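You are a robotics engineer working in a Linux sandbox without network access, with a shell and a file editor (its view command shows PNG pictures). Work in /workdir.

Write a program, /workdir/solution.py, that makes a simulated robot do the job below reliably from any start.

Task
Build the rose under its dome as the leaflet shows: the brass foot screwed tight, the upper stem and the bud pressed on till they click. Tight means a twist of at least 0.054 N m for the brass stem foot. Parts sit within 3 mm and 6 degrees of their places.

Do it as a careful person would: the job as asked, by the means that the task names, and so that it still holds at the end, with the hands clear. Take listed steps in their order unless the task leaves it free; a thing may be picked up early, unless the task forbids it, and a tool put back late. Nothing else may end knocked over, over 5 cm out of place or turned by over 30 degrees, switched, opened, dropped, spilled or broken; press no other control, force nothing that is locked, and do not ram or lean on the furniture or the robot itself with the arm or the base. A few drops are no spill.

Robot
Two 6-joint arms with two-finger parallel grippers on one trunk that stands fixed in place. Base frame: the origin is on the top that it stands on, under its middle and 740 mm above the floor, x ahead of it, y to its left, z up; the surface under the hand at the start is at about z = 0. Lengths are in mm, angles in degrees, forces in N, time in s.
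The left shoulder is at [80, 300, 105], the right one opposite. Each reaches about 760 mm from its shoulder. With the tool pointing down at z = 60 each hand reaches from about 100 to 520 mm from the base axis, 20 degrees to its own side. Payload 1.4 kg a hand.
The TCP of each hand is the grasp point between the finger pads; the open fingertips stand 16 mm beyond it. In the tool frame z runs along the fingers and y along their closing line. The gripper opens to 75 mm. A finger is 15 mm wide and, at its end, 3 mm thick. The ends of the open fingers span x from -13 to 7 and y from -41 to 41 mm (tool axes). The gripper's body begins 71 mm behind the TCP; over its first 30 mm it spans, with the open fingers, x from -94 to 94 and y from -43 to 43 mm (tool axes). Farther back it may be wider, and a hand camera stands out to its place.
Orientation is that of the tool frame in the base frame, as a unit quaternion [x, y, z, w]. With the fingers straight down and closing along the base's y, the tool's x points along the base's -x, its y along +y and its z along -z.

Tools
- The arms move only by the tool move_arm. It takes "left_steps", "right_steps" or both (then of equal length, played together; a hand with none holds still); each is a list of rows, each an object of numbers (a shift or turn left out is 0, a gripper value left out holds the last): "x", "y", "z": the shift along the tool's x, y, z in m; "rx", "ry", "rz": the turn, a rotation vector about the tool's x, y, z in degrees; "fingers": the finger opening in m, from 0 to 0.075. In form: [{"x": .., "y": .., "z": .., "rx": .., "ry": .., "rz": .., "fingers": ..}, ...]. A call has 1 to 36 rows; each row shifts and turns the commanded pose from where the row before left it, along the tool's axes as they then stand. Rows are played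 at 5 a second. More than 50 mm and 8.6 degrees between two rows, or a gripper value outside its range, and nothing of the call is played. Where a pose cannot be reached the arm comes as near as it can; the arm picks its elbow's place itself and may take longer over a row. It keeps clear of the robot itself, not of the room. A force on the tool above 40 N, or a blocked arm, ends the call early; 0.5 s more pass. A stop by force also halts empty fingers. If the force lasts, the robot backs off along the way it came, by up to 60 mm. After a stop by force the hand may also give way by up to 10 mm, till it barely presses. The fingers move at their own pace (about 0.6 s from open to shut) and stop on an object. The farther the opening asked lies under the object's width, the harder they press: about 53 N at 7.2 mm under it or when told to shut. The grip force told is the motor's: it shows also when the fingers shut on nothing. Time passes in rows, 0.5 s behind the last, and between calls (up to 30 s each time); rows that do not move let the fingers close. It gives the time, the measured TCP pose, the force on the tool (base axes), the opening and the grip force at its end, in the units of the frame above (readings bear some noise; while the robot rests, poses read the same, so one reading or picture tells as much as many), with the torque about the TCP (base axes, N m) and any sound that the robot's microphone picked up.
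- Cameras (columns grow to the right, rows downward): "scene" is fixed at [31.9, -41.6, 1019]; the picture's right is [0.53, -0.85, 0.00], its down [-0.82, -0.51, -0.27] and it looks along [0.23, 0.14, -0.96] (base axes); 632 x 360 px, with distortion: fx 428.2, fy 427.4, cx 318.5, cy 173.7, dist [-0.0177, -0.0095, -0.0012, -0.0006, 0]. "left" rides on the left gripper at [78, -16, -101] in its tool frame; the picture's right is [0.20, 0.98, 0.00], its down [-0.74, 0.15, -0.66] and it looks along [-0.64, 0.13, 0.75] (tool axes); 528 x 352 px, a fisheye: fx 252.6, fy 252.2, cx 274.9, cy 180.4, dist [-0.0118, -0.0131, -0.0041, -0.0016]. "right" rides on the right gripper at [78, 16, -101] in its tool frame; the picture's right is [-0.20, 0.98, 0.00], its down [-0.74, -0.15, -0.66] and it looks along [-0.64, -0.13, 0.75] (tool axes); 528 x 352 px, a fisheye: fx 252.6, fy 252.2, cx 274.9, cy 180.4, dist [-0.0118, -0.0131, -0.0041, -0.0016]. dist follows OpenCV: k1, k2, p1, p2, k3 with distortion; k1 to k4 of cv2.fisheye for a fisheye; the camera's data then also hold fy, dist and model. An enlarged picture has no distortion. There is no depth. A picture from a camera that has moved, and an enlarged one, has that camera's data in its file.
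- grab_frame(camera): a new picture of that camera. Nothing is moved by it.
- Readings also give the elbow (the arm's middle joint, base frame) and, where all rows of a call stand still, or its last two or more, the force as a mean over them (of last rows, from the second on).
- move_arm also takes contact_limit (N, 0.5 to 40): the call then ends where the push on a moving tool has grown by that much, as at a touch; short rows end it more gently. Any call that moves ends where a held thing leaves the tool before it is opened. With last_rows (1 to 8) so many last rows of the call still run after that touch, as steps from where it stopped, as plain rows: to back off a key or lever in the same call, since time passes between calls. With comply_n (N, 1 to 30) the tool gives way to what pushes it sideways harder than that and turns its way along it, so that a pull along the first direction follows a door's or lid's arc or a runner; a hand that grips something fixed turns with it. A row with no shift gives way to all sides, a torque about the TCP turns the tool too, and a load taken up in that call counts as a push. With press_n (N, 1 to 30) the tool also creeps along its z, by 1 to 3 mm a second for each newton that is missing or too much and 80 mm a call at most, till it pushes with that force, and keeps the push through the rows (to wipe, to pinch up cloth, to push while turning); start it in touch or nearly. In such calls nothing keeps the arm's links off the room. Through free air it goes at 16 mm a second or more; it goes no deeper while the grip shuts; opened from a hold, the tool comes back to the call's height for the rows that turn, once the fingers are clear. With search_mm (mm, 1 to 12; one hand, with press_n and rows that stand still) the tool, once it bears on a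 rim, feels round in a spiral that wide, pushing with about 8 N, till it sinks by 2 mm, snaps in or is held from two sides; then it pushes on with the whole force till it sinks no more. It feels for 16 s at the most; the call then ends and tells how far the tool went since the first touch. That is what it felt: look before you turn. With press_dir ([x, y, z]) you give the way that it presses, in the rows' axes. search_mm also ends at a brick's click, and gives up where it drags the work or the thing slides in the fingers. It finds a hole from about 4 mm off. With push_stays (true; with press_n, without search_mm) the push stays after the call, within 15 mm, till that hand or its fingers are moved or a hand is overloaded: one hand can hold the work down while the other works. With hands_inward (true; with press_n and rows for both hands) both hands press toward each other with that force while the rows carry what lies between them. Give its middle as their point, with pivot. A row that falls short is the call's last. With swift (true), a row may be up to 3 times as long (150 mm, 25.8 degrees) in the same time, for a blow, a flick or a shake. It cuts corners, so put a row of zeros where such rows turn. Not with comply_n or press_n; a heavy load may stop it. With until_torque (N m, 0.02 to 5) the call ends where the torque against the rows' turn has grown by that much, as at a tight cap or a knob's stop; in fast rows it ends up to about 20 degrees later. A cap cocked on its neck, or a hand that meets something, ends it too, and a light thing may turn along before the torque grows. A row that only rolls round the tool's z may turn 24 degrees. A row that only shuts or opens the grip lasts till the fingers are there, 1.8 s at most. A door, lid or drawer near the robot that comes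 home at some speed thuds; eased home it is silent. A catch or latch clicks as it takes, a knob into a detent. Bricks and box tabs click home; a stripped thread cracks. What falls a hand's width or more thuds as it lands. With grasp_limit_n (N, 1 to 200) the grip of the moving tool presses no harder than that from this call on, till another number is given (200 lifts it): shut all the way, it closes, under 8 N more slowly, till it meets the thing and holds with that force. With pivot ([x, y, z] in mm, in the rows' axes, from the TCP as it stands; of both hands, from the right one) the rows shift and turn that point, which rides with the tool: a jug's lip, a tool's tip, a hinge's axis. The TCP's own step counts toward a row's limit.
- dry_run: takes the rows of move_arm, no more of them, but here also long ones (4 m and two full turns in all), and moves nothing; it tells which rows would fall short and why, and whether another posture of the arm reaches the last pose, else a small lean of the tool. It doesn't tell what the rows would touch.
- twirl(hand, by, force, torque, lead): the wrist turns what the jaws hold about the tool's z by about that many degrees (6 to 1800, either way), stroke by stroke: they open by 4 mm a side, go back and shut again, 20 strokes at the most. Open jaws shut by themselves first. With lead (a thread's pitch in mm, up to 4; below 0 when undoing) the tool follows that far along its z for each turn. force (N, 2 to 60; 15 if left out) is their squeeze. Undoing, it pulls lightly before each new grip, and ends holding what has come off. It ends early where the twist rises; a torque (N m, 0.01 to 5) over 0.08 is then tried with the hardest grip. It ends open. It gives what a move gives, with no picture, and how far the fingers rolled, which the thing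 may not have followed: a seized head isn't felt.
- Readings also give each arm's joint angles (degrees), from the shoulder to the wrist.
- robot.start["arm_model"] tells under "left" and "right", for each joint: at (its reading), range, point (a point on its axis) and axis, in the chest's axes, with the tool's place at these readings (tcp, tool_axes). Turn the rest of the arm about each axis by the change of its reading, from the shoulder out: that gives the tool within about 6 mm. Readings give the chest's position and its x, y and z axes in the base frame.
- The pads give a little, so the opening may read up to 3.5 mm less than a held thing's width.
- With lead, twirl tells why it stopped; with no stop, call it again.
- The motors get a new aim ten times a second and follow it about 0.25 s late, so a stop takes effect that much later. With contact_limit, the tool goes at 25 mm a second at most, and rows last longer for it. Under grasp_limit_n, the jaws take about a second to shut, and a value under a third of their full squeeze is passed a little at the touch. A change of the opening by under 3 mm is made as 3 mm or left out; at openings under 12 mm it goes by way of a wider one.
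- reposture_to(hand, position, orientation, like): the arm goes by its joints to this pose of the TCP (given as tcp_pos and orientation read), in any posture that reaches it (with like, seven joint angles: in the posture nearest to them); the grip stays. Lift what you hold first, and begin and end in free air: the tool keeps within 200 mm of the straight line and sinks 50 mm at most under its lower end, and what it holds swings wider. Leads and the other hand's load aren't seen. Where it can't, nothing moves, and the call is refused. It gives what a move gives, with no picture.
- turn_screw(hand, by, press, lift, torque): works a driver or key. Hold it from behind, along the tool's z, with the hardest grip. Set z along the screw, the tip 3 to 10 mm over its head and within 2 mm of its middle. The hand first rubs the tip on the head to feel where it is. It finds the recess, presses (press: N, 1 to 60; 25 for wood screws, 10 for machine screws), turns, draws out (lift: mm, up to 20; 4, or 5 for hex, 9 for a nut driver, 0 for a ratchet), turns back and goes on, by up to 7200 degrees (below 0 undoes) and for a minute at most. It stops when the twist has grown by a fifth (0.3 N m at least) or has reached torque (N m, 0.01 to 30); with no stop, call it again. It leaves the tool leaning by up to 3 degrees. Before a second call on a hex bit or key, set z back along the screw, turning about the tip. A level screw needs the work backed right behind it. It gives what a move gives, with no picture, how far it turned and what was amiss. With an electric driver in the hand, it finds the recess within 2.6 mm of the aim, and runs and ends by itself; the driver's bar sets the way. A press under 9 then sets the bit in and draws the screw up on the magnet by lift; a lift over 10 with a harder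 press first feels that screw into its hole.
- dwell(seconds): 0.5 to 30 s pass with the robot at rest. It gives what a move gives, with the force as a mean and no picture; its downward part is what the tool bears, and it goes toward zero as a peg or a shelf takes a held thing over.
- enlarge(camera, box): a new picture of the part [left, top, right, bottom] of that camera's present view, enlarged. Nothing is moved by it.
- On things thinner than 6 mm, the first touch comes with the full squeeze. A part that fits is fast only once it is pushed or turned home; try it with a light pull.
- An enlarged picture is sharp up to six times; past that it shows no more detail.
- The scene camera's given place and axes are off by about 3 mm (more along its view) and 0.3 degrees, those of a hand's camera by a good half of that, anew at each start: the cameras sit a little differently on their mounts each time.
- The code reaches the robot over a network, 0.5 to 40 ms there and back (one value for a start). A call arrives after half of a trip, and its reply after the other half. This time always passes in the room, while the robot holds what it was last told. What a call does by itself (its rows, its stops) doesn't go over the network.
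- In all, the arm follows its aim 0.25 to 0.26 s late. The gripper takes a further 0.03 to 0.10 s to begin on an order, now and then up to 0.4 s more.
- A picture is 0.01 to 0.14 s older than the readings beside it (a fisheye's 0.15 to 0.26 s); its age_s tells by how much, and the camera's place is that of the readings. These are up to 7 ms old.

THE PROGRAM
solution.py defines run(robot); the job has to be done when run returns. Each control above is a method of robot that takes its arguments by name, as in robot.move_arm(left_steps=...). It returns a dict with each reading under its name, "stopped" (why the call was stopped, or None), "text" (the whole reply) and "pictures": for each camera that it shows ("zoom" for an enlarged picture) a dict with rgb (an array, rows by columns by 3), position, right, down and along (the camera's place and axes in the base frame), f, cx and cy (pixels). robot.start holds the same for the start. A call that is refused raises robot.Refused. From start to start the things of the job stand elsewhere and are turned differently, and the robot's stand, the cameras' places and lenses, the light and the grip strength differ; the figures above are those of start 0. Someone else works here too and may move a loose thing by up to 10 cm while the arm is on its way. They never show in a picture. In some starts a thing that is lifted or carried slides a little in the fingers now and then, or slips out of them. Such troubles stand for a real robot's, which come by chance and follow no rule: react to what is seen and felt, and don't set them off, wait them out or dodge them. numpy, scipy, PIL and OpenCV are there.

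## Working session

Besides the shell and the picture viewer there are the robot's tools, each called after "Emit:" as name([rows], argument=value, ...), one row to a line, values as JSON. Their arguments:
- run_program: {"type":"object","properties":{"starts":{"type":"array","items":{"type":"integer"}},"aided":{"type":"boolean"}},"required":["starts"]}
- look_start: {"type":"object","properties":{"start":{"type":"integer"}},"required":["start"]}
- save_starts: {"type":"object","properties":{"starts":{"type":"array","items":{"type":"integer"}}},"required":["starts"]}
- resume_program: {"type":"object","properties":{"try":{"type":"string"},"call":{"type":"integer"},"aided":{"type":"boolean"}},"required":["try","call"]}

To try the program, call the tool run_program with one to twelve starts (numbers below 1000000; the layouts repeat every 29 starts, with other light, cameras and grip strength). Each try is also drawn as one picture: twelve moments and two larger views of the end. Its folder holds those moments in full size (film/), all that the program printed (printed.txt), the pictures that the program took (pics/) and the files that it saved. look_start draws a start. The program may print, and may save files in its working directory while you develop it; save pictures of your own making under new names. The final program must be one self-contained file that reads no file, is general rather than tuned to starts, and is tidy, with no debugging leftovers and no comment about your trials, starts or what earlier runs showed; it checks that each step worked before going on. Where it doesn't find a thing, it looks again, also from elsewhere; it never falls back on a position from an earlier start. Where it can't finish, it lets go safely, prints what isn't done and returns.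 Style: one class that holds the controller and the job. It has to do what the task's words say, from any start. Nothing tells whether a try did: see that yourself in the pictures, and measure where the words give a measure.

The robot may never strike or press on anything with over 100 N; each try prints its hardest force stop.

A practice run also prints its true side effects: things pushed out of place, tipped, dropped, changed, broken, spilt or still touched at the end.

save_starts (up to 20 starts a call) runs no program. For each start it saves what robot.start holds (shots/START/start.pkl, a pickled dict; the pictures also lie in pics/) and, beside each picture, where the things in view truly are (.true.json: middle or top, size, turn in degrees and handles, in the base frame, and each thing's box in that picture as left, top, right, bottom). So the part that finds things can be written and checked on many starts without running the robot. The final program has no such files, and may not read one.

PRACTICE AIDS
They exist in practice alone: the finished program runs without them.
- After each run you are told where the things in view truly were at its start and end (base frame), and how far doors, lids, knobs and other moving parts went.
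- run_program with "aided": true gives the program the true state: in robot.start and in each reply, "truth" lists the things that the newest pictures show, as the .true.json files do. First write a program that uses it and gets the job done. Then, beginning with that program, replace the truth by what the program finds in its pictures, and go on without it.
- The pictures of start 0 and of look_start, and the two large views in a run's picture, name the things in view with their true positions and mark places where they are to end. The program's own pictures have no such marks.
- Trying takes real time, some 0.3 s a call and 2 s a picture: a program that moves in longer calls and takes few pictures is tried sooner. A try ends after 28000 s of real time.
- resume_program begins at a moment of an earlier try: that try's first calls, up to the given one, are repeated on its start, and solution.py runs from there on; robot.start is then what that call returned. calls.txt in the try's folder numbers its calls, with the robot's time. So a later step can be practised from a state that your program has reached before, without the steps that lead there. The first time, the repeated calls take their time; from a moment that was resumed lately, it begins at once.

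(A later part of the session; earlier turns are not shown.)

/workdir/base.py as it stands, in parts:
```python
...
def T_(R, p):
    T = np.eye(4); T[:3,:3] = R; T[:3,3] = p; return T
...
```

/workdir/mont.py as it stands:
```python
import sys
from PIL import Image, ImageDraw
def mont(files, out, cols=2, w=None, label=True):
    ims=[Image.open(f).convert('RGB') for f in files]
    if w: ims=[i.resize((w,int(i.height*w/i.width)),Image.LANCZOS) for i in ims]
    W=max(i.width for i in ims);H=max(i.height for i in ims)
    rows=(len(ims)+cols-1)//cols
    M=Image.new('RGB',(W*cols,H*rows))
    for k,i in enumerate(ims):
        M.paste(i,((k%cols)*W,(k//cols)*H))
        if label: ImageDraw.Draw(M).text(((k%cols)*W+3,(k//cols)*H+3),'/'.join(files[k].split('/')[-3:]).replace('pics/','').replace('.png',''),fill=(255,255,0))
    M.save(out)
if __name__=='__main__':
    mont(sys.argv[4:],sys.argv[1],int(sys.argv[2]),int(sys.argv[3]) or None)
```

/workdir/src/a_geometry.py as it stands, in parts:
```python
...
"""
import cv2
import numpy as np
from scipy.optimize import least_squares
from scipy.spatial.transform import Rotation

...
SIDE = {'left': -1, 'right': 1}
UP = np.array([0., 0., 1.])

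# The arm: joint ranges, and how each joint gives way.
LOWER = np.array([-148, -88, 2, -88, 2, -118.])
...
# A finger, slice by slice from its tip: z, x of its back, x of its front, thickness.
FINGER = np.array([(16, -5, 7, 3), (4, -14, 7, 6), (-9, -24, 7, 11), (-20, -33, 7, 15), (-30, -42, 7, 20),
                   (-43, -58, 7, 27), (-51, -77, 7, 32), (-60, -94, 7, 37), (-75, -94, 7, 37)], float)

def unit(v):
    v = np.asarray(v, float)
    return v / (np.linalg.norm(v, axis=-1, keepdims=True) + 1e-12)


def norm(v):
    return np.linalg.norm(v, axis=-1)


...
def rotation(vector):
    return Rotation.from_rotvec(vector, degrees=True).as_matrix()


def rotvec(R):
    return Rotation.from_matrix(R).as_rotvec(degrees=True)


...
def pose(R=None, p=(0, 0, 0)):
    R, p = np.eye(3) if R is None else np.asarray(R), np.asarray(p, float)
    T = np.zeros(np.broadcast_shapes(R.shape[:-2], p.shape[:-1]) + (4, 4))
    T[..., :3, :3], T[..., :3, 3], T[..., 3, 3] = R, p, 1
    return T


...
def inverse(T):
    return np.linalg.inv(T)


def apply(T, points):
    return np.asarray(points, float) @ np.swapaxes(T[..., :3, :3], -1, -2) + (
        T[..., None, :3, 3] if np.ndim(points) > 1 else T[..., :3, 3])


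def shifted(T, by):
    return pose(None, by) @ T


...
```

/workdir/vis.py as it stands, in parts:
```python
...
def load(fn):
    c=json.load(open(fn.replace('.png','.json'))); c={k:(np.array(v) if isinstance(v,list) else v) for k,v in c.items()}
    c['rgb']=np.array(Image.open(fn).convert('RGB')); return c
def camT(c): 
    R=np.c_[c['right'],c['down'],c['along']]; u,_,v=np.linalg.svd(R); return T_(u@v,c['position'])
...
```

View /workdir/start0/pics/000_scene.png

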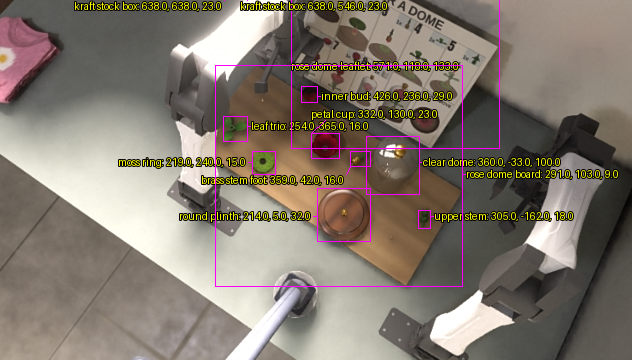

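```bash
cd /workdir && P=runs/005_start0/pics && python mont.py tmp/m1.png 4 420 $P/030_zoom.png $P/038_zoom.png $P/045_zoom.png $P/053_zoom.png $P/060_zoom.png $P/068_zoom.png $P/076_zoom.png $P/083_zoom.png $P/090_zoom.png $P/097_zoom.png $P/105_zoom.png $P/112_zoom.png $P/119_zoom.png $P/126_zoom.png $P/007_zoom.png $P/133_zoom.png; cat shots/0/pics/000_scene.true.json | head -c 1500
```

```text
{"time_s": 0.0, "things": [{"name": "round plinth", "centre": [214.0, 5.0, 32.0], "size": [126.0, 126.0, 45.0], "yaw": -9.0, "tilt": 0, "foot_top_z": [9.0, 54.0], "box": [317, 188, 370, 241]}, {"name": "moss ring", "centre": [219.0, 240.0, 15.0], "size": [57.0, 57.0, 12.0], "yaw": -91.0, "tilt": 0, "foot_top_z": [9.0, 21.0], "box": [252, 151, 275, 174]}, {"name": "leaf trio", "centre": [254.0, 365.0, 16.0], "size": [64.0, 70.0, 14.0], "yaw": 70.0, "tilt": 0, "foot_top_z": [9.0, 23.0], "box": [223, 116, 247, 141]}, {"name": "petal cup", "centre": [332.0, 130.0, 23.0], "size": [58.0, 56.0, 27.0], "yaw": -9.0, "tilt": 0, "foot_top_z": [9.0, 36.0], "box": [311, 133, 339, 158]}, {"name": "clear dome", "centre": [360.0, -33.0, 100.0], "size": [105.0, 105.0, 181.0], "yaw": -91.0, "tilt": 0, "foot_top_z": [9.0, 190.0], "box": [366, 136, 419, 194]}, {"name": "brass stem foot", "centre": [359.0, 42.0, 16.0], "size": [19.0, 19.0, 56.0], "yaw": -19.0, "tilt": 99, "foot_top_z": [3.0, 30.0], "box": [350, 151, 370, 166]}, {"name": "upper stem", "centre": [305.0, -162.0, 18.0], "size": [17.0, 17.0, 44.0], "yaw": 19.0, "tilt": 86, "foot_top_z": [8.0, 28.0], "box": [418, 210, 430, 228]}, {"name": "inner bud", "centre": [426.0, 236.0, 29.0], "size": [37.0, 37.0, 41.0], "yaw": 8.0, "tilt": 0, "foot_top_z": [9.0, 50.0], "box": [301, 86, 317, 102]}, {"name": "rose dome leaflet", "centre": [571.0,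 118.0, 133.0], "size": [420.0, 193.0, 265.0], "yaw": -90.0, "tilt": 0, "foot_top_z": [0.0, 265.0], "bo
```

View /workdir/tmp/m1.png

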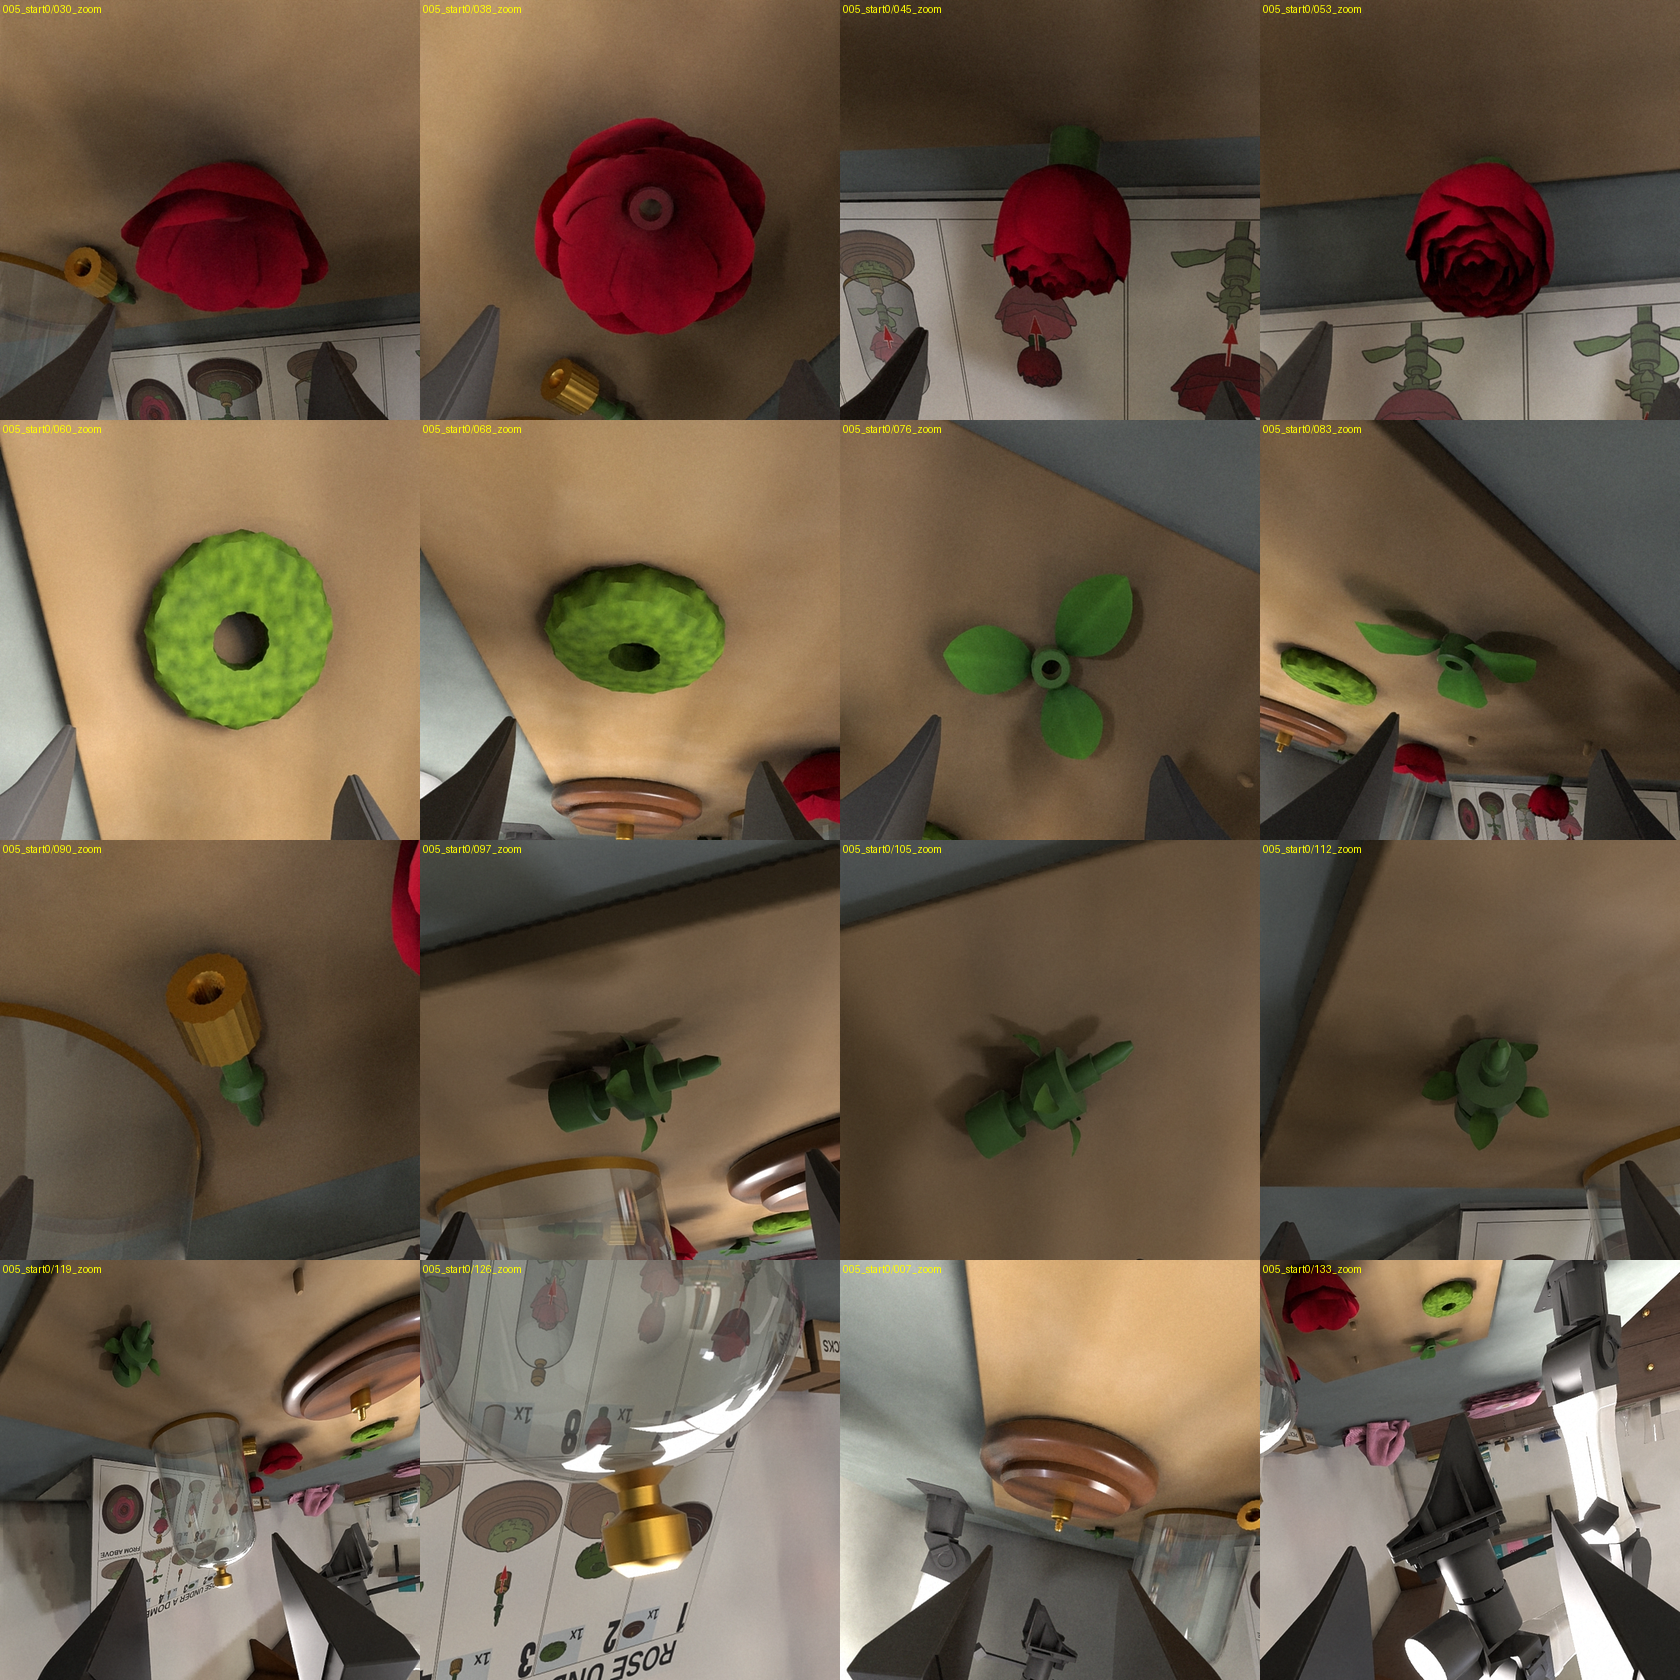

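```bash
cd /workdir && ls tmp pics runs/003_start0/pics runs/002_start0/pics runs/004_start0/pics | head -150; cat exp.py | head -60
```

```text
pics:

runs/002_start0/pics:
000_left.json
000_left.png
000_right.json
000_right.png
000_scene.json
000_scene.png
001_zoom.json
001_zoom.png
002_zoom.json
002_zoom.png
003_zoom.json
003_zoom.png
004_zoom.json
004_zoom.png
005_zoom.json
005_zoom.png
006_zoom.json
006_zoom.png
007_zoom.json
007_zoom.png

runs/003_start0/pics:
000_left.json
000_left.png
000_right.json
000_right.png
000_scene.json
000_scene.png
061_left.json
061_left.png

runs/004_start0/pics:
000_left.json
000_left.png
000_right.json
000_right.png
000_scene.json
000_scene.png
003_left.json
003_left.png
007_left.json
007_left.png
010_left.json
010_left.png
014_left.json
014_left.png
017_left.json
017_left.png
021_left.json
021_left.png
024_left.json
024_left.png
029_right.json
029_right.png
033_right.json
033_right.png
036_right.json
036_right.png
040_right.json
040_right.png
043_right.json
043_right.png
047_right.json
047_right.png
050_right.json
050_right.png

tmp:
008_start4.pkl
008_start4.png
008_start9.pkl
008_start9.png
a.png
b.png
m1.png
obs-50.pkl
obs50.pkl
def run(robot):
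    d = Dev(robot); rng=np.random.default_rng(1)
    tr={t['name']:np.array(t['centre']) for t in robot.start['truth']}; P=tr['round plinth']; D=tr['clear dome']
    d.goj('right',T_(orient(0,10,0),[250,-330,170]))
    h='left'; d.goj(h,T_(orient(-30,15,0),[260,160,170]))
    def shot():
        d.call('move_arm',**{h+'_steps':[{}]}); r=d.zoom(h,P,135); np.save(f'z{len(d.log)-1}.npy',r['pictures']['zoom']['rgb'])
    n=0; first=None
    while n<26:
        T=T_(orient(rng.uniform(-90,0),rng.uniform(0,60),0)@rv([rng.uniform(-25,25),0,0])@Rz(rng.uniform(-80,80)),P+[rng.uniform(-90,0),rng.uniform(0,90),rng.uniform(50,130)])
        uv,dist=fproj(h,T,P); W=HANDPTS@T[:3,:3].T+T[:3,3]
        if margin(h,T)<3 or lowest(T)<75 or np.hypot(*(W-D)[:,:2].T).min()<100 or abs(uv[0,0]-275)>70 or not 70<uv[0,1]<135: continue
        if first is None or T[2,2]<first[2,2]: first=T
        d.ff(h,T); shot(); n+=1
    d.ff(h,first); shot(); q0=ik(h,first)
    for j in range(6):
        for s in (1.0,2.0,1.0,0.0,-1.0,0.0):
            q=ik(h,d.cmd[h]); q[j]=q0[j]+s*(.5+DB[j])*(1 if j!=3 else -1); d.play(h,[q,q]); shot()
    d.save()
```

```bash
cd /workdir && P=runs/002_start0/pics && python mont.py tmp/m1.png 2 800 $P/001_zoom.png $P/002_zoom.png $P/003_zoom.png $P/004_zoom.png $P/005_zoom.png $P/006_zoom.png
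```

```text
(no output)
```

View /workdir/tmp/m1.png

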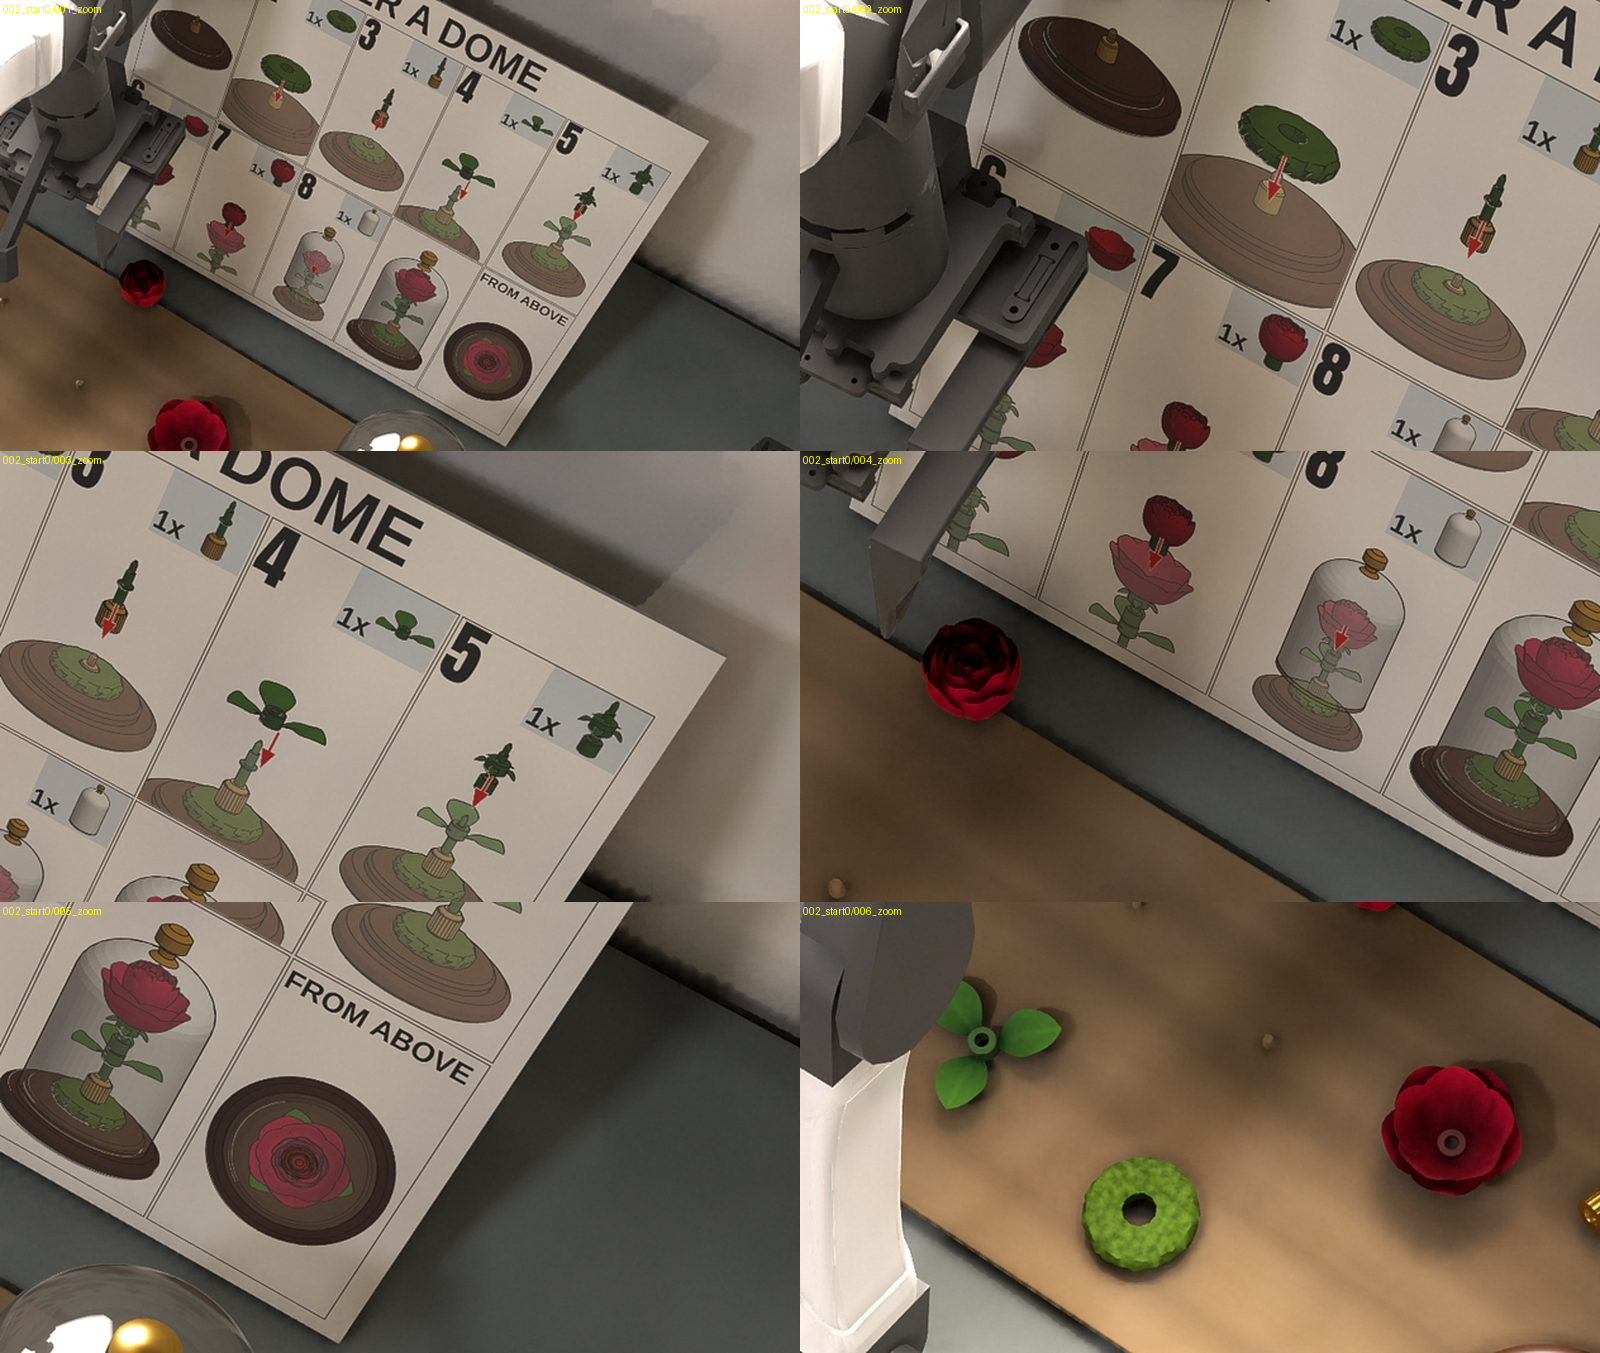

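```bash
cd /workdir && cat runs/005_start0/pics/030_zoom.json; echo; python - <<'E'
import pickle,json,numpy as np,glob
st,log=pickle.load(open('runs/005_start0/log.pkl','rb'))
for l in log:
    if l[0]=='enlarge': print(l[1],l[3]); print(l[2].keys()); print(l[2]['text']); break
print(log[3][2]['text'])
for s in range(15):
    d=pickle.load(open(f'shots/{s}/start.pkl','rb')); th={}
    for f in glob.glob(f'shots/{s}/pics/*.true.json'):
        for t in json.load(open(f))['things']: th[t['name']]=t
    print(s,[(n[-7:],th[n]['centre'][:2],th[n]['yaw']) for n in ('rose dome board','rose dome leaflet','round plinth','clear dome') if n in th], [ (n,t['centre'][:2]) for n,t in th.items() if n not in ('rose dome board','rose dome leaflet','round plinth','clear dome','moss ring','leaf trio','petal cup','brass stem foot','upper stem','inner bud')][:3])
print(d['pictures']['left'].keys(), d['pictures']['left']['position'],d['pictures']['left']['right'])
E
```

```text
{"position": [239.5, 200.0, 105.7], "right": [0.5337, 0.8409, -0.0897], "down": [0.2618, -0.0633, 0.9631], "along": [0.8041, -0.5375, -0.2539], "f": 477.8, "cx": 270.9, "cy": 477.9, "age_s": 0.242}
{'camera': 'left', 'box': [126, 0, 417, 194]} {'zoom': {'position': array([188.5, 193.7,  79.6]), 'right': array([ 0.964 ,  0.1917, -0.184 ]), 'down': array([0.1619, 0.1256, 0.9788]), 'along': array([ 0.2108, -0.9733,  0.0901]), 'f': 306.2, 'cx': 272.9, 'cy': 420.1, 'age_s': 0.225}}
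dict_keys(['stopped', 'text', '1.21 times; it has an f, cx and cy of its own'])
1.21 times; it has an f, cx and cy of its own
clock: 8.7
left_tcp_pos: [213.2, 68.0, 84.6]
left_orientation: [0.599, 0.656, -0.32, 0.329]
left_ft_force: [1.1, 1.4, 2.0]
left_moment: [0.07, 0.09, 0.07]
left_grip_width: 74.9
left_gripper_force: 0.1
left_joint angles: [39.5, -27.6, 0.0, 147.2, 16.5, 53.3, -30.1]
left_elbow: [-19.2, 364.9, 339.1]
right_tcp_pos: [257.7, -296.2, 171.5]
right_orientation: [0.003, 0.997, 0.007, 0.076]
right_ft_force: [2.4, 0.0, 3.0]
right_moment: [0.04, 0.07, -0.01]
right_grip_width: 74.9
right_gripper_force: 0.0
right_joint angles: [0.4, -13.5, 0.0, 104.9, 79.9, 89.4, 0.8]
right_elbow: [19.2, -300.0, 362.1]
left joints allow a turn about the tool's z of: [90.0, -160.0]
chest position: [-0.4, -0.0, 105.0]
chest axes: [[1.0, 0.0, 0.0], [0.0, 1.0, 0.0], [0.0, 0.0, 1.0]]
0 [('e board', [291.0, 103.0], -91.0), ('leaflet', [571.0, 118.0], -90.0), (' plinth', [214.0, 5.0], -9.0), ('ar dome', [360.0, -33.0], -91.0)] [('kraft stock box', [638.0, 638.0])]
1 [('e board', [340.0, -66.0], -93.0), ('leaflet', [610.0, 3.0], -89.0), (' plinth', [310.0, -64.0], -93.0), ('ar dome', [405.0, -204.0], -93.0)] [('kraft stock box', [688.0, 488.0])]
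2 [('e board', [340.0, 55.0], -89.0), ('leaflet', [628.0, 102.0], -90.0), (' plinth', [290.0, 72.0], 90.0), ('ar dome', [413.0, -80.0], -89.0)] [('kraft stock box', [688.0, 588.0])]
3 [('e board', [304.0, 14.0], -87.0), ('leaflet', [570.0, 0.0], -90.0), (' plinth', [274.0, 12.0], -87.0), ('ar dome', [365.0, -128.0], -17.0)] [('kraft stock box', [638.0, 538.0])]
4 [('e board', [340.0, -50.0], -90.0), ('leaflet', [597.0, -123.0], -92.0), (' plinth', [310.0, -50.0], -90.0), ('ar dome', [412.0, -185.0], -90.0)] [('kraft stock box', [688.0, 396.0])]
5 [('e board', [324.0, -65.0], -87.0), ('leaflet', [606.0, -45.0], -92.0), (' plinth', [295.0, -66.0], -87.0), ('ar dome', [402.0, -194.0], -88.0)] [('kraft stock box', [688.0, 488.0]), ('wreath board', [475.0, 495.0])]
6 [('e board', [326.0, -47.0], -92.0), ('leaflet', [602.0, -44.0], -88.0), (' plinth', [262.0, -93.0], -180.0), ('ar dome', [402.0, -142.0], 168.0)] [('kraft stock box', [688.0, 396.0])]
7 [('e board', [340.0, -50.0], -90.0), ('leaflet', [621.0, -85.0], -90.0), (' plinth', [310.0, -50.0], -90.0), ('ar dome', [345.0, -199.0], 18.0)] [('kraft stock box', [688.0, 488.0])]
8 [('e board', [292.0, -1.0], -88.0), ('leaflet', [568.0, -67.0], -90.0), (' plinth', [262.0, -2.0], -88.0), ('ar dome', [357.0, -149.0], 44.0)] [('kraft stock box', [638.0, 446.0])]
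9 [('e board', [340.0, 50.0], -90.0), ('leaflet', [607.0, 55.0], -91.0), (' plinth', [310.0, 50.0], -90.0), ('ar dome', [412.0, -85.0], -90.0)] [('kraft stock box', [688.0, 588.0])]
10 [('e board', [325.0, 52.0], -88.0), ('leaflet', [594.0, 14.0], -91.0), (' plinth', [295.0, 51.0], -88.0), ('ar dome', [401.0, -81.0], -88.0)] [('kraft stock box', [688.0, 496.0])]
11 [('e board', [336.0, 5.0], -97.0), ('leaflet', [620.0, 0.0], -90.0), (' plinth', [394.0, 18.0], -101.0), ('ar dome', [391.0, -138.0], -97.0)] [('kraft stock box', [688.0, 538.0])]
12 [('e board', [335.0, -33.0], -91.0), ('leaflet', [613.0, -51.0], -94.0), (' plinth', [305.0, -32.0], -91.0), ('ar dome', [405.0, -169.0], -91.0)] [('kraft stock box', [688.0, 396.0])]
13 [('e board', [331.0, -140.0], -93.0), ('leaflet', [626.0, -135.0], -90.0), (' plinth', [319.0, -140.0], -97.0), ('ar dome', [398.0, -287.0], -94.0)] [('kraft stock box', [688.0, 388.0]), ('wreath board', [475.0, 395.0])]
14 [('e board', [290.0, 50.0], -90.0), ('leaflet', [571.0, 51.0], -91.0), (' plinth', [260.0, 50.0], -90.0), ('ar dome', [362.0, -85.0], -90.0)] [('kraft stock box', [638.0, 588.0])]
dict_keys(['position', 'right', 'down', 'along', 'f', 'cx', 'cy', 'fy', 'dist', 'model', 'age_s', 'rgb']) [322.8 277.7 206. ] [-0.2082  0.9778 -0.0213]
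```

```bash
cd /workdir && python mont.py tmp/m1.png 4 480 $(for s in 1 2 3 4 5 6 7 8 9 10 11 12 13 14 0; do echo shots/$s/pics/000_scene.png; done)
```

```text
(no output)
```

View /workdir/tmp/m1.png

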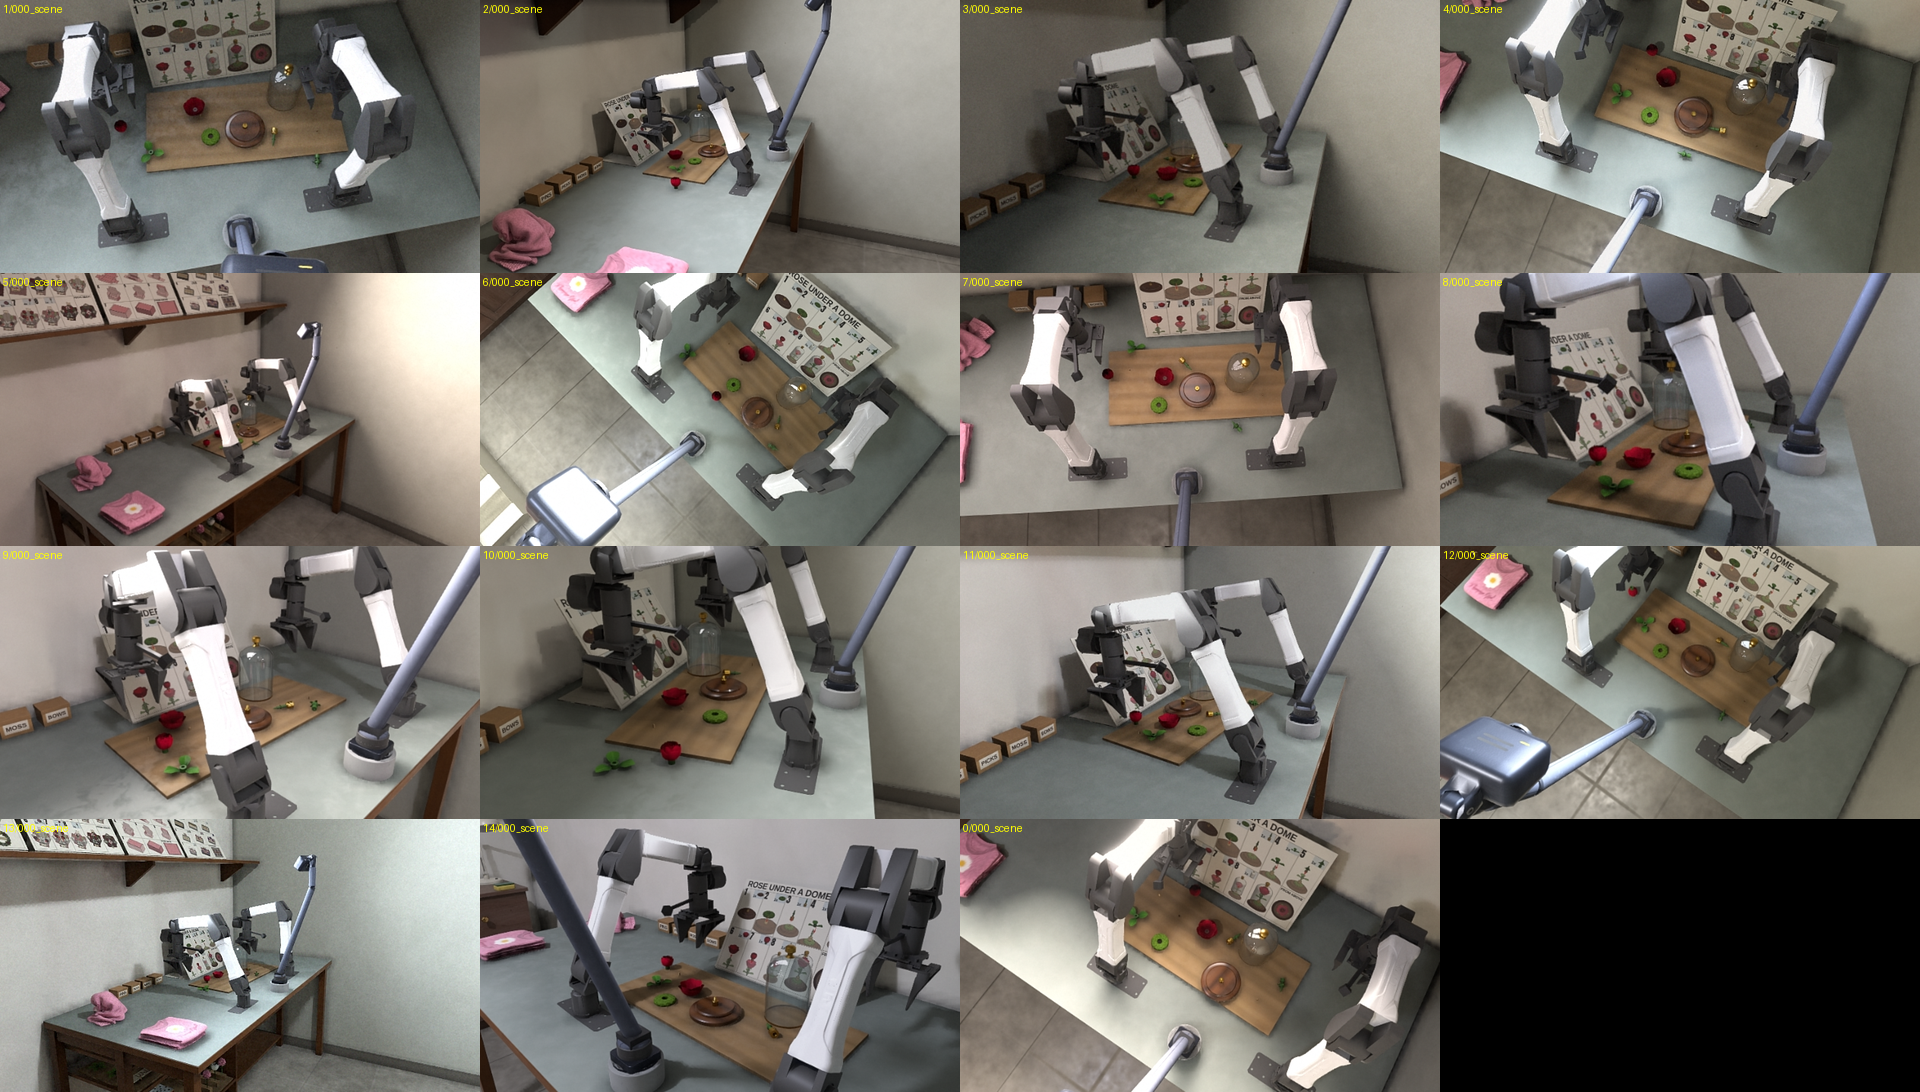

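```bash
cd /workdir && python - <<'E'
import re
s=open('src/a_geometry.py').read()
s=s.replace("""FINGER = np.array([(16, -5, 7, 3), (4, -14, 7, 6), (-9, -24, 7, 11), (-20, -33, 7, 15), (-30, -42, 7, 20),
                   (-43, -58, 7, 27), (-51, -77, 7, 32), (-60, -94, 7, 37), (-75, -94, 7, 37)], float)""",
"""FINGER = np.array([(16, -5, 7, 3), (4, -14, 7, 6), (-9, -24, 7, 10), (-20, -33, 7, 13), (-30, -42, 7, 17),
                   (-43, -58, 7, 22), (-51, -77, 7, 26), (-60, -94, 7, 29), (-75, -94, 7, 29)], float)""")
s=s.replace("import cv2\nimport numpy as np\nfrom scipy.optimize import least_squares\n","from types import SimpleNamespace\n\nimport cv2\nimport numpy as np\nfrom scipy.optimize import least_squares\nfrom scipy.sparse.csgraph import dijkstra\n")
s=s.replace("UP = np.array([0., 0., 1.])\n","UP = np.array([0., 0., 1.])\nDOWNWARD = np.diag([-1., 1., -1.])\n")
s+='''

def box_distance(points, T, half):
    d = abs((points - T[:3, 3]) @ T[:3, :3]) - half
    return norm(np.maximum(d, 0)) + np.minimum(d.max(-1), 0)


def cylinder_distance(points, T, radius, bottom, top):
    v = points - T[:3, 3]
    height = v @ T[:3, 2]
    out = np.sqrt(np.maximum((v * v).sum(-1) - height ** 2, 0)) - radius
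    up = np.maximum(bottom - height, height - top)
    return np.hypot(np.maximum(out, 0), np.maximum(up, 0)) + np.minimum(np.maximum(out, up), 0)


def between(A, B, fractions):
    """Poses on the straight line from A to B."""
    t = np.asarray(fractions, float)[:, None]
    return pose(rotation(t * rotvec(B[:3, :3] @ A[:3, :3].T)) @ A[:3, :3], A[:3, 3] + t * (B[:3, 3] - A[:3, 3]))


def subdivide(corners, step):
    """Joint angles along a polygon, at most step degrees apart."""
    pieces = [np.linspace(a, b, 2 + int(abs(b - a).max() / step))[1:] for a, b in zip(corners, corners[1:])]
    return np.concatenate([corners[:1]] + pieces)
'''
open('src/a_geometry.py','w').write(s)
E
cat > src/c_vision.py <<'E'


def contour(profile, eye, step):
    """Edges of a solid of revolution that show from the eye: points, tangents, normals, is-silhouette."""
    profile = np.asarray(profile, float)
    d = np.diff(profile, axis=0)
    normal = unit(np.c_[d[:, 1], -d[:, 0]])
    distance, heading, rows = np.hypot(eye[0], eye[1]) + 1e-9, np.arctan2(eye[1], eye[0]), []
    for i, ((r, h), (nr, nz)) in enumerate(zip(profile, normal)):
        grazing = (r - nz * (eye[2] - h) / nr) / distance if abs(nr) > 1e-6 else 2
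        if abs(grazing) < 1:
            n = max(1, round(norm(d[i]) / step))
            side = profile[i] + np.outer((np.arange(n) + 0.5) / n, d[i])
            for a in (np.arccos(grazing), -np.arccos(grazing)):
                rows.append(np.c_[side, np.tile([a, -nz, nr, 0, nr, nz, 1], (n, 1))])
        if i and r > 0:
            n = max(8, int(2 * np.pi * r / step))
            a = (np.arange(n) + 0.5) * 2 * np.pi / n
            before, after = [m[0] * (distance * np.cos(a) - r) + m[1] * (eye[2] - h) > 0 for m in normal[i - 1:i + 1]]
            rim = (before != after) & (d[i - 1, 0] * d[i, 1] > d[i - 1, 1] * d[i, 0])
            crease = before & after & (normal[i - 1] @ normal[i] < 0.9)
            mean = unit(normal[i - 1] + normal[i])
            rows.append(np.c_[np.tile([r, h], (n, 1)), a, np.tile([0, 0, 1, *mean], (n, 1)), rim][rim | crease])
    r, h, a, tr, tz, ta, nr, nz, rim = np.concatenate(rows).T
    c, s = np.cos(a + heading), np.sin(a + heading)
    points = np.c_[r * c, r * s, h]
    seen = ~hidden(profile, points, eye)
    tangents, normals = np.c_[tr * c - ta * s, tr * s + ta * c, tz], np.c_[nr * c, nr * s, nz]
    return points[seen], tangents[seen], normals[seen], rim[seen] > 0


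def hidden(profile, points, eye):
    """Which points the solid of revolution hides from the eye."""
    profile = np.asarray(profile, float)
    span = max(np.ptp(profile[:, 1]), 2 * profile[:, 0].max())
    along = points[:, None] + unit(eye - points)[:, None] * (span * np.linspace(0.08, 1, 40) ** 2)[:, None]
    r, h = np.hypot(along[..., 0], along[..., 1]), along[..., 2]
    inside = np.zeros(r.shape, bool)
    for (r0, h0), (r1, h1) in zip(profile, profile[1:]):
        if h0 != h1:
            t = (h - h0) / (h1 - h0)
            inside ^= (t >= 0) & (t < 1) & (r < r0 + t * (r1 - r0) - 0.05 * np.sign(h1 - h0))
    return inside.any(1)


def project(view, points):
    """Pixels of points of the base frame, in a pinhole or a fisheye picture."""
    X = (points - view.pose[:3, 3]) @ view.pose[:3, :3]
    if view.dist is None:
        scale = 1 / np.maximum(X[..., 2], 1)
    else:
        r = np.hypot(X[..., 0], X[..., 1]) + 1e-9
        a = np.arctan2(r, X[..., 2])
        scale = a * np.polyval([*view.dist[::-1], 1], np.minimum(a, 1.4) ** 2) / r
    return view.centre + view.f * X[..., :2] * scale[..., None]


def sample(image, pixels, outside=0):
    pixels = np.clip(pixels, -9999, 9999).astype(np.float32)
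    return cv2.remap(image, pixels[..., 0], pixels[..., 1], cv2.INTER_LINEAR, borderValue=outside)


def visible(view, pixels):
    return sample(view.free, pixels[None])[0] > 0.99 if len(pixels) else np.zeros(0, bool)


def cover(view, points, rim=2):
    """Marks what the hull of the points hides in the picture."""
    ahead = (points - view.pose[:3, 3]) @ view.pose[:3, 2] > 5
    if ahead.sum() > 2:
        hull = cv2.convexHull(np.clip(project(view, points[ahead]), -9999, 9999).astype(np.int32))
        cv2.fillConvexPoly(view.free, hull, 0)
        cv2.polylines(view.free, [hull], True, 0, 2 * rim + 1)


def outline(view, shape, T, spacing):
    """The edges of a shape at pose T: points, their pixels, outward directions there, is-silhouette."""
    eye = apply(inverse(T), view.pose[:3, 3])
    step = spacing * norm(eye - [0, 0, shape.middle]) / view.f
    points, tangents, normals, rim = contour(shape.profile, eye, step)
    points, tangents, normals = apply(T, points), tangents @ T[:3, :3].T, normals @ T[:3, :3].T
    pixels = project(view, points)
    across = unit(project(view, points + 0.05 * tangents) - pixels)[:, ::-1] * [1, -1]
    across *= np.where(((project(view, points + 0.05 * normals) - pixels) * across).sum(1) < 0, -1, 1)[:, None]
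    return points, pixels, across, rim


def edge_maps(image, free, blur=1.5):
    """How clearly each pixel lies on an edge, for eight directions."""
    gx, gy = cv2.Sobel(image, cv2.CV_32F, 1, 0) / 8, cv2.Sobel(image, cv2.CV_32F, 0, 1) / 8
    xx, xy, yy = [(a * b).sum(2) for a, b in ((gx, gx), (gx, gy), (gy, gy))]
    maps = []
    for a in np.arange(8) * np.pi / 8:
        c, s = np.cos(a), np.sin(a)
        share = (c * c * xx + 2 * c * s * xy + s * s * yy) / (xx + yy + 0.01)
        maps.append(cv2.GaussianBlur((share ** 4).astype(np.float32), (0, 0), blur))
    maps = np.array(maps)
    return (maps - maps.mean()) * (free > 0.99)


def edge_votes(maps, pixels, across, reach):
    """Mean edge strength under an outline for every second shift within reach."""
    direction = np.round(np.arctan2(across[:, 1], across[:, 0]) * 8 / np.pi).astype(int) % 8
    votes = np.zeros((reach + 1, reach + 1), np.float32)
    for (u, v), k in zip(np.round(pixels).astype(int) - reach, direction):
        i, j = max(0, (1 - v) // 2), max(0, (1 - u) // 2)
        if i <= reach and j <= reach:
            patch = maps[k, v + 2 * i:v + 2 * reach + 1:2, u + 2 * j:u + 2 * reach + 1:2]
            votes[i:i + patch.shape[0], j:j + patch.shape[1]] += patch
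    return votes / max(len(pixels), 1)


def search(view, shape, guesses, reach, keep):
    """Shifts each guessed pose across the picture; gives the poses that lie best on edges."""
    if view.edges is None:
        view.edges = edge_maps(view.image, view.free)
    found = []
    for T in guesses:
        depth = (apply(T, [0, 0, shape.middle]) - view.pose[:3, 3]) @ view.pose[:3, 2]
        span = int(np.clip(reach * view.f / depth, 2, 160))
        _, pixels, across, _ = outline(view, shape, T, 5)
        votes = edge_votes(view.edges, pixels, across, span)
        v, u = np.nonzero(votes == cv2.dilate(votes, np.ones((5, 5))))
        for k in np.argsort(-votes[v, u])[:keep]:
            by = np.array([2 * u[k] - span, 2 * v[k] - span]) * depth / view.f
            found.append((votes[v[k], u[k]], shifted(T, view.pose[:3, :2] @ by)))
    return [T for _, T in sorted(found, key=lambda item: -item[0])[:keep]]


def edges_near(image, pixels, across, reach):
    """Offsets and strengths of the edges met on a short line across each outline point."""
    steps = np.arange(-reach - 1, reach + 1.01, 0.5)
    lines = pixels[:, None] + steps[:, None] * across[:, None]
    aside = (across[:, ::-1] * [-1, 1])[:, None]
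    values = sum(sample(image, lines + k * aside) for k in (-1.5, 0, 1.5)) / 3
    slope = norm(values[:, 2:] - values[:, :-2])
    a, b, c = slope[:, :-2], slope[:, 1:-1], slope[:, 2:]
    offsets = steps[2:-2] + np.clip(0.25 * (a - c) / np.minimum(a - 2 * b + c, -1e-9), -0.5, 0.5)
    return offsets, np.where((b >= a) & (b > c), b * b / (b * b + 0.25 ** 2), 0)


def refine(views, shape, T, prior, spread, widths=(5, 3, 2, 1.2, 0.8, 0.8)):
    """Pulls the outline onto the edges of the pictures, held by a prior pose and its covariance.

    Gives the pose, the share of the outline that found an edge, and the covariance."""
    centre, firmness = np.array([0, 0, shape.middle]), inverse(spread)
    for width in widths:
        middle, parts = apply(T, centre), []
        for view in views:
            points, pixels, across, _ = outline(view, shape, T, 3)
            seen = visible(view, pixels)
            if seen.sum() >= 12:
                points, pixels, across = points[seen], pixels[seen], across[seen]
                slope = np.stack([((project(view, points + 0.01 * e) - pixels) * across).sum(1) / 0.01
                                  for e in np.eye(3)], 1)
                parts.append((np.c_[slope, np.radians(np.cross(points - middle, slope))],
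                              *edges_near(view.image, pixels, across, int(2.5 * width + 2))))
        if not parts:
            return SimpleNamespace(pose=T, quality=0, spread=spread)
        J, offsets, strengths = map(np.concatenate, zip(*parts))
        pull = firmness @ np.r_[apply(prior, centre) - middle, rotvec(prior[:3, :3] @ T[:3, :3].T)]
        x = np.zeros(6)
        for _ in range(5):
            match = strengths * np.exp(-0.5 * ((offsets - (J @ x)[:, None]) / width) ** 2)
            total = match.sum(1)
            weight = total / (total + 0.15) * np.minimum(total, 1) / (1.5 * max(width, 1)) ** 2
            H = J.T @ (J * weight[:, None]) + firmness
            x = np.linalg.solve(H, J.T @ (weight * (match * offsets).sum(1) / (total + 1e-9)) + pull)
        R = rotation(x[3:]) @ T[:3, :3]
        T = pose(R, middle + x[:3] - R @ centre)
    return SimpleNamespace(pose=T, quality=match.max(1).mean(), spread=inverse(H))


def covariance(across, along, tilt, spin=1., R=np.eye(3)):
    """Spread of a pose: shifts across and along the z of the frame R, turns off and about it."""
    A = np.kron(np.eye(2), R) * [across, across, along, tilt, tilt, spin]
    return A @ A.T


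def locate(view, shape, guesses, spread, reach, keep=3):
    """The best fit of a shape within reach of the guessed poses."""
    fits = [refine([view], shape, T, T, spread) for T in search(view, shape, guesses, reach, keep)]
    return max(fits, key=lambda fit: fit.quality)


def top_view(view, height, cell=2.):
    """The picture as a map of the level plane at that height (rows along y, columns along x), and its free part."""
    x, y = np.meshgrid(np.arange(*AREA[0], cell), np.arange(*AREA[1], cell))
    pixels = project(view, np.dstack([x, y, np.full(x.shape, height)]))
    return sample(view.image, pixels), sample(view.free, pixels)


def map_peaks(score, count, gap, cell=2.):
    """Places (x, y) of the highest peaks of a map, at least gap apart."""
    score, places = score.astype(np.float32), []
    for _ in range(count):
        v, u = np.unravel_index(score.argmax(), score.shape)
        places.append(np.array([AREA[0][0] + cell * u, AREA[1][0] + cell * v]))
        cv2.circle(score, (int(u), int(v)), int(gap / cell), -1e9, -1)
    return places


def disc_mean(values, weights, inner, outer, cell=2.):
    """Weighted mean of a map over a ring round each cell."""
    n = int(outer / cell)
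    r = cell * np.hypot(*np.mgrid[-n:n + 1, -n:n + 1])
    kernel = ((r >= inner) & (r <= outer)).astype(np.float32)
    total, weight = [cv2.filter2D(a.astype(np.float32), -1, kernel / kernel.sum(), borderType=cv2.BORDER_CONSTANT)
                     for a in (values * weights, weights)]
    return total / (weight + 1e-3), weight
E
cat > src/b_parts.py <<'E'


AREA = ((60., 580.), (-520., 600.))
BOARD_TOP = 9.


def part(title, profile, **details):
    """A part as a solid of revolution: (radius, height) from the middle of its foot to its top."""
    profile = np.array(profile, float)
    return SimpleNamespace(title=title, profile=profile, radius=profile[:, 0].max(), height=profile[:, 1].max(),
                           middle=profile[:, 1].max() / 2, **details)


PARTS = {
    'plinth': part('plinth', [
        (0, 0.5), (61.5, 0.5), (63, 2), (63, 9.8), (62.5, 11.4), (61.2, 12.9), (59.2, 14), (56.6, 14.7), (53.7, 15),
        (48, 15), (48, 19.9), (45.4, 23.1), (7.4, 23.1), (7.4, 35), (6.4, 36), (2.8, 36), (2.8, 43.4), (1.8, 45),
        (0, 45)], hull=[(63, 0, 15), (48, 15, 23), (8, 23, 45)]),
    'moss': part('moss ring', [(8.2, 0), (28.5, 0), (28.5, 6), (25, 10), (18, 12), (8.2, 12), (8.2, 0)], hull=[(29, 0, 12)]),
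    'foot': part('brass foot', [(0, 0), (9.5, 0), (9.5, 17), (3.5, 17), (3.5, 56), (0, 56)], hull=[(10, 0, 56)]),
    'leaf': part('leaf trio', [(3.5, 0), (6.5, 0), (6.5, 10), (3.5, 10), (3.5, 0)], hull=[(42, 0, 14)]),
    'stem': part('upper stem', [(0, 0), (7.2, 0), (7.2, 12), (3.5, 12), (8.5, 20), (8.5, 25), (3, 25), (3, 44), (0, 44)], hull=[(10, 0, 44)]),
    'cup': part('petal cup', [(0, 0), (10, 0), (29, 27), (0, 27)], hull=[(30, 0, 27)]),
    'bud': part('bud', [(0, 0), (7.2, 0), (7.2, 11), (18.5, 25), (16, 41), (0, 41)], hull=[(19, 0, 41)]),
    'dome': part('dome', [(0, 0), (52.5, 0), (52.5, 130), (11, 165), (11, 181), (0, 181)], hull=[(53, 0, 160), (12, 160, 181)]),
}
E
python - <<'E'
exec(open('/workdir/see.py').read())
import json
for s in (0,3,7,12):
    d=pickle.load(open(f'/workdir/shots/{s}/start.pkl','rb'))
    for h in ('left','right'):
        c=d['pictures'][h]; T=T_(Rot.from_quat(d[h+'_orientation']).as_matrix(),d[h+'_tcp_pos']); M=np.linalg.inv(T)@camT(c); print(s,h,M[:3,3],np.round(M[:3,2]*100,2),np.round(M[:3,0]*100,2),c['f'],c['cx'],c['dist'])
E
```

```text
0 left [  77.26  -15.2  -100.49] [-64.4   13.45  75.31] [20.23 97.93 -0.19] 252.6 274.9 [-0.01 -0.01 -0.   -0.  ]
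0 right [  77.5    16.74 -100.06] [-64.45 -13.47  75.26] [-20.49  97.88  -0.03] 252.6 274.9 [-0.01 -0.01 -0.   -0.  ]
3 left [  76.79  -16.15 -100.36] [-64.39  13.24  75.36] [20.19 97.94  0.05] 252.6 274.9 [-0.01 -0.01 -0.   -0.  ]
3 right [ 77.16  15.84 -99.91] [-64.26 -13.49  75.42] [-20.43  97.89   0.1 ] 252.6 274.9 [-0.01 -0.01 -0.   -0.  ]
7 left [  78.    -16.94 -100.18] [-64.33  13.47  75.37] [20.31 97.92 -0.17] 252.6 274.9 [-0.01 -0.01 -0.   -0.  ]
7 right [  77.63   15.64 -100.42] [-64.28 -13.33  75.43] [-20.21  97.94   0.08] 252.6 274.9 [-0.01 -0.01 -0.   -0.  ]
12 left [  78.02  -16.38 -100.59] [-64.12  13.17  75.6 ] [20.34 97.91  0.19] 252.6 274.9 [-0.01 -0.01 -0.   -0.  ]
12 right [ 77.99  15.44 -99.77] [-64.31 -13.37  75.4 ] [-20.43  97.89  -0.06] 252.6 274.9 [-0.01 -0.01 -0.   -0.  ]
```

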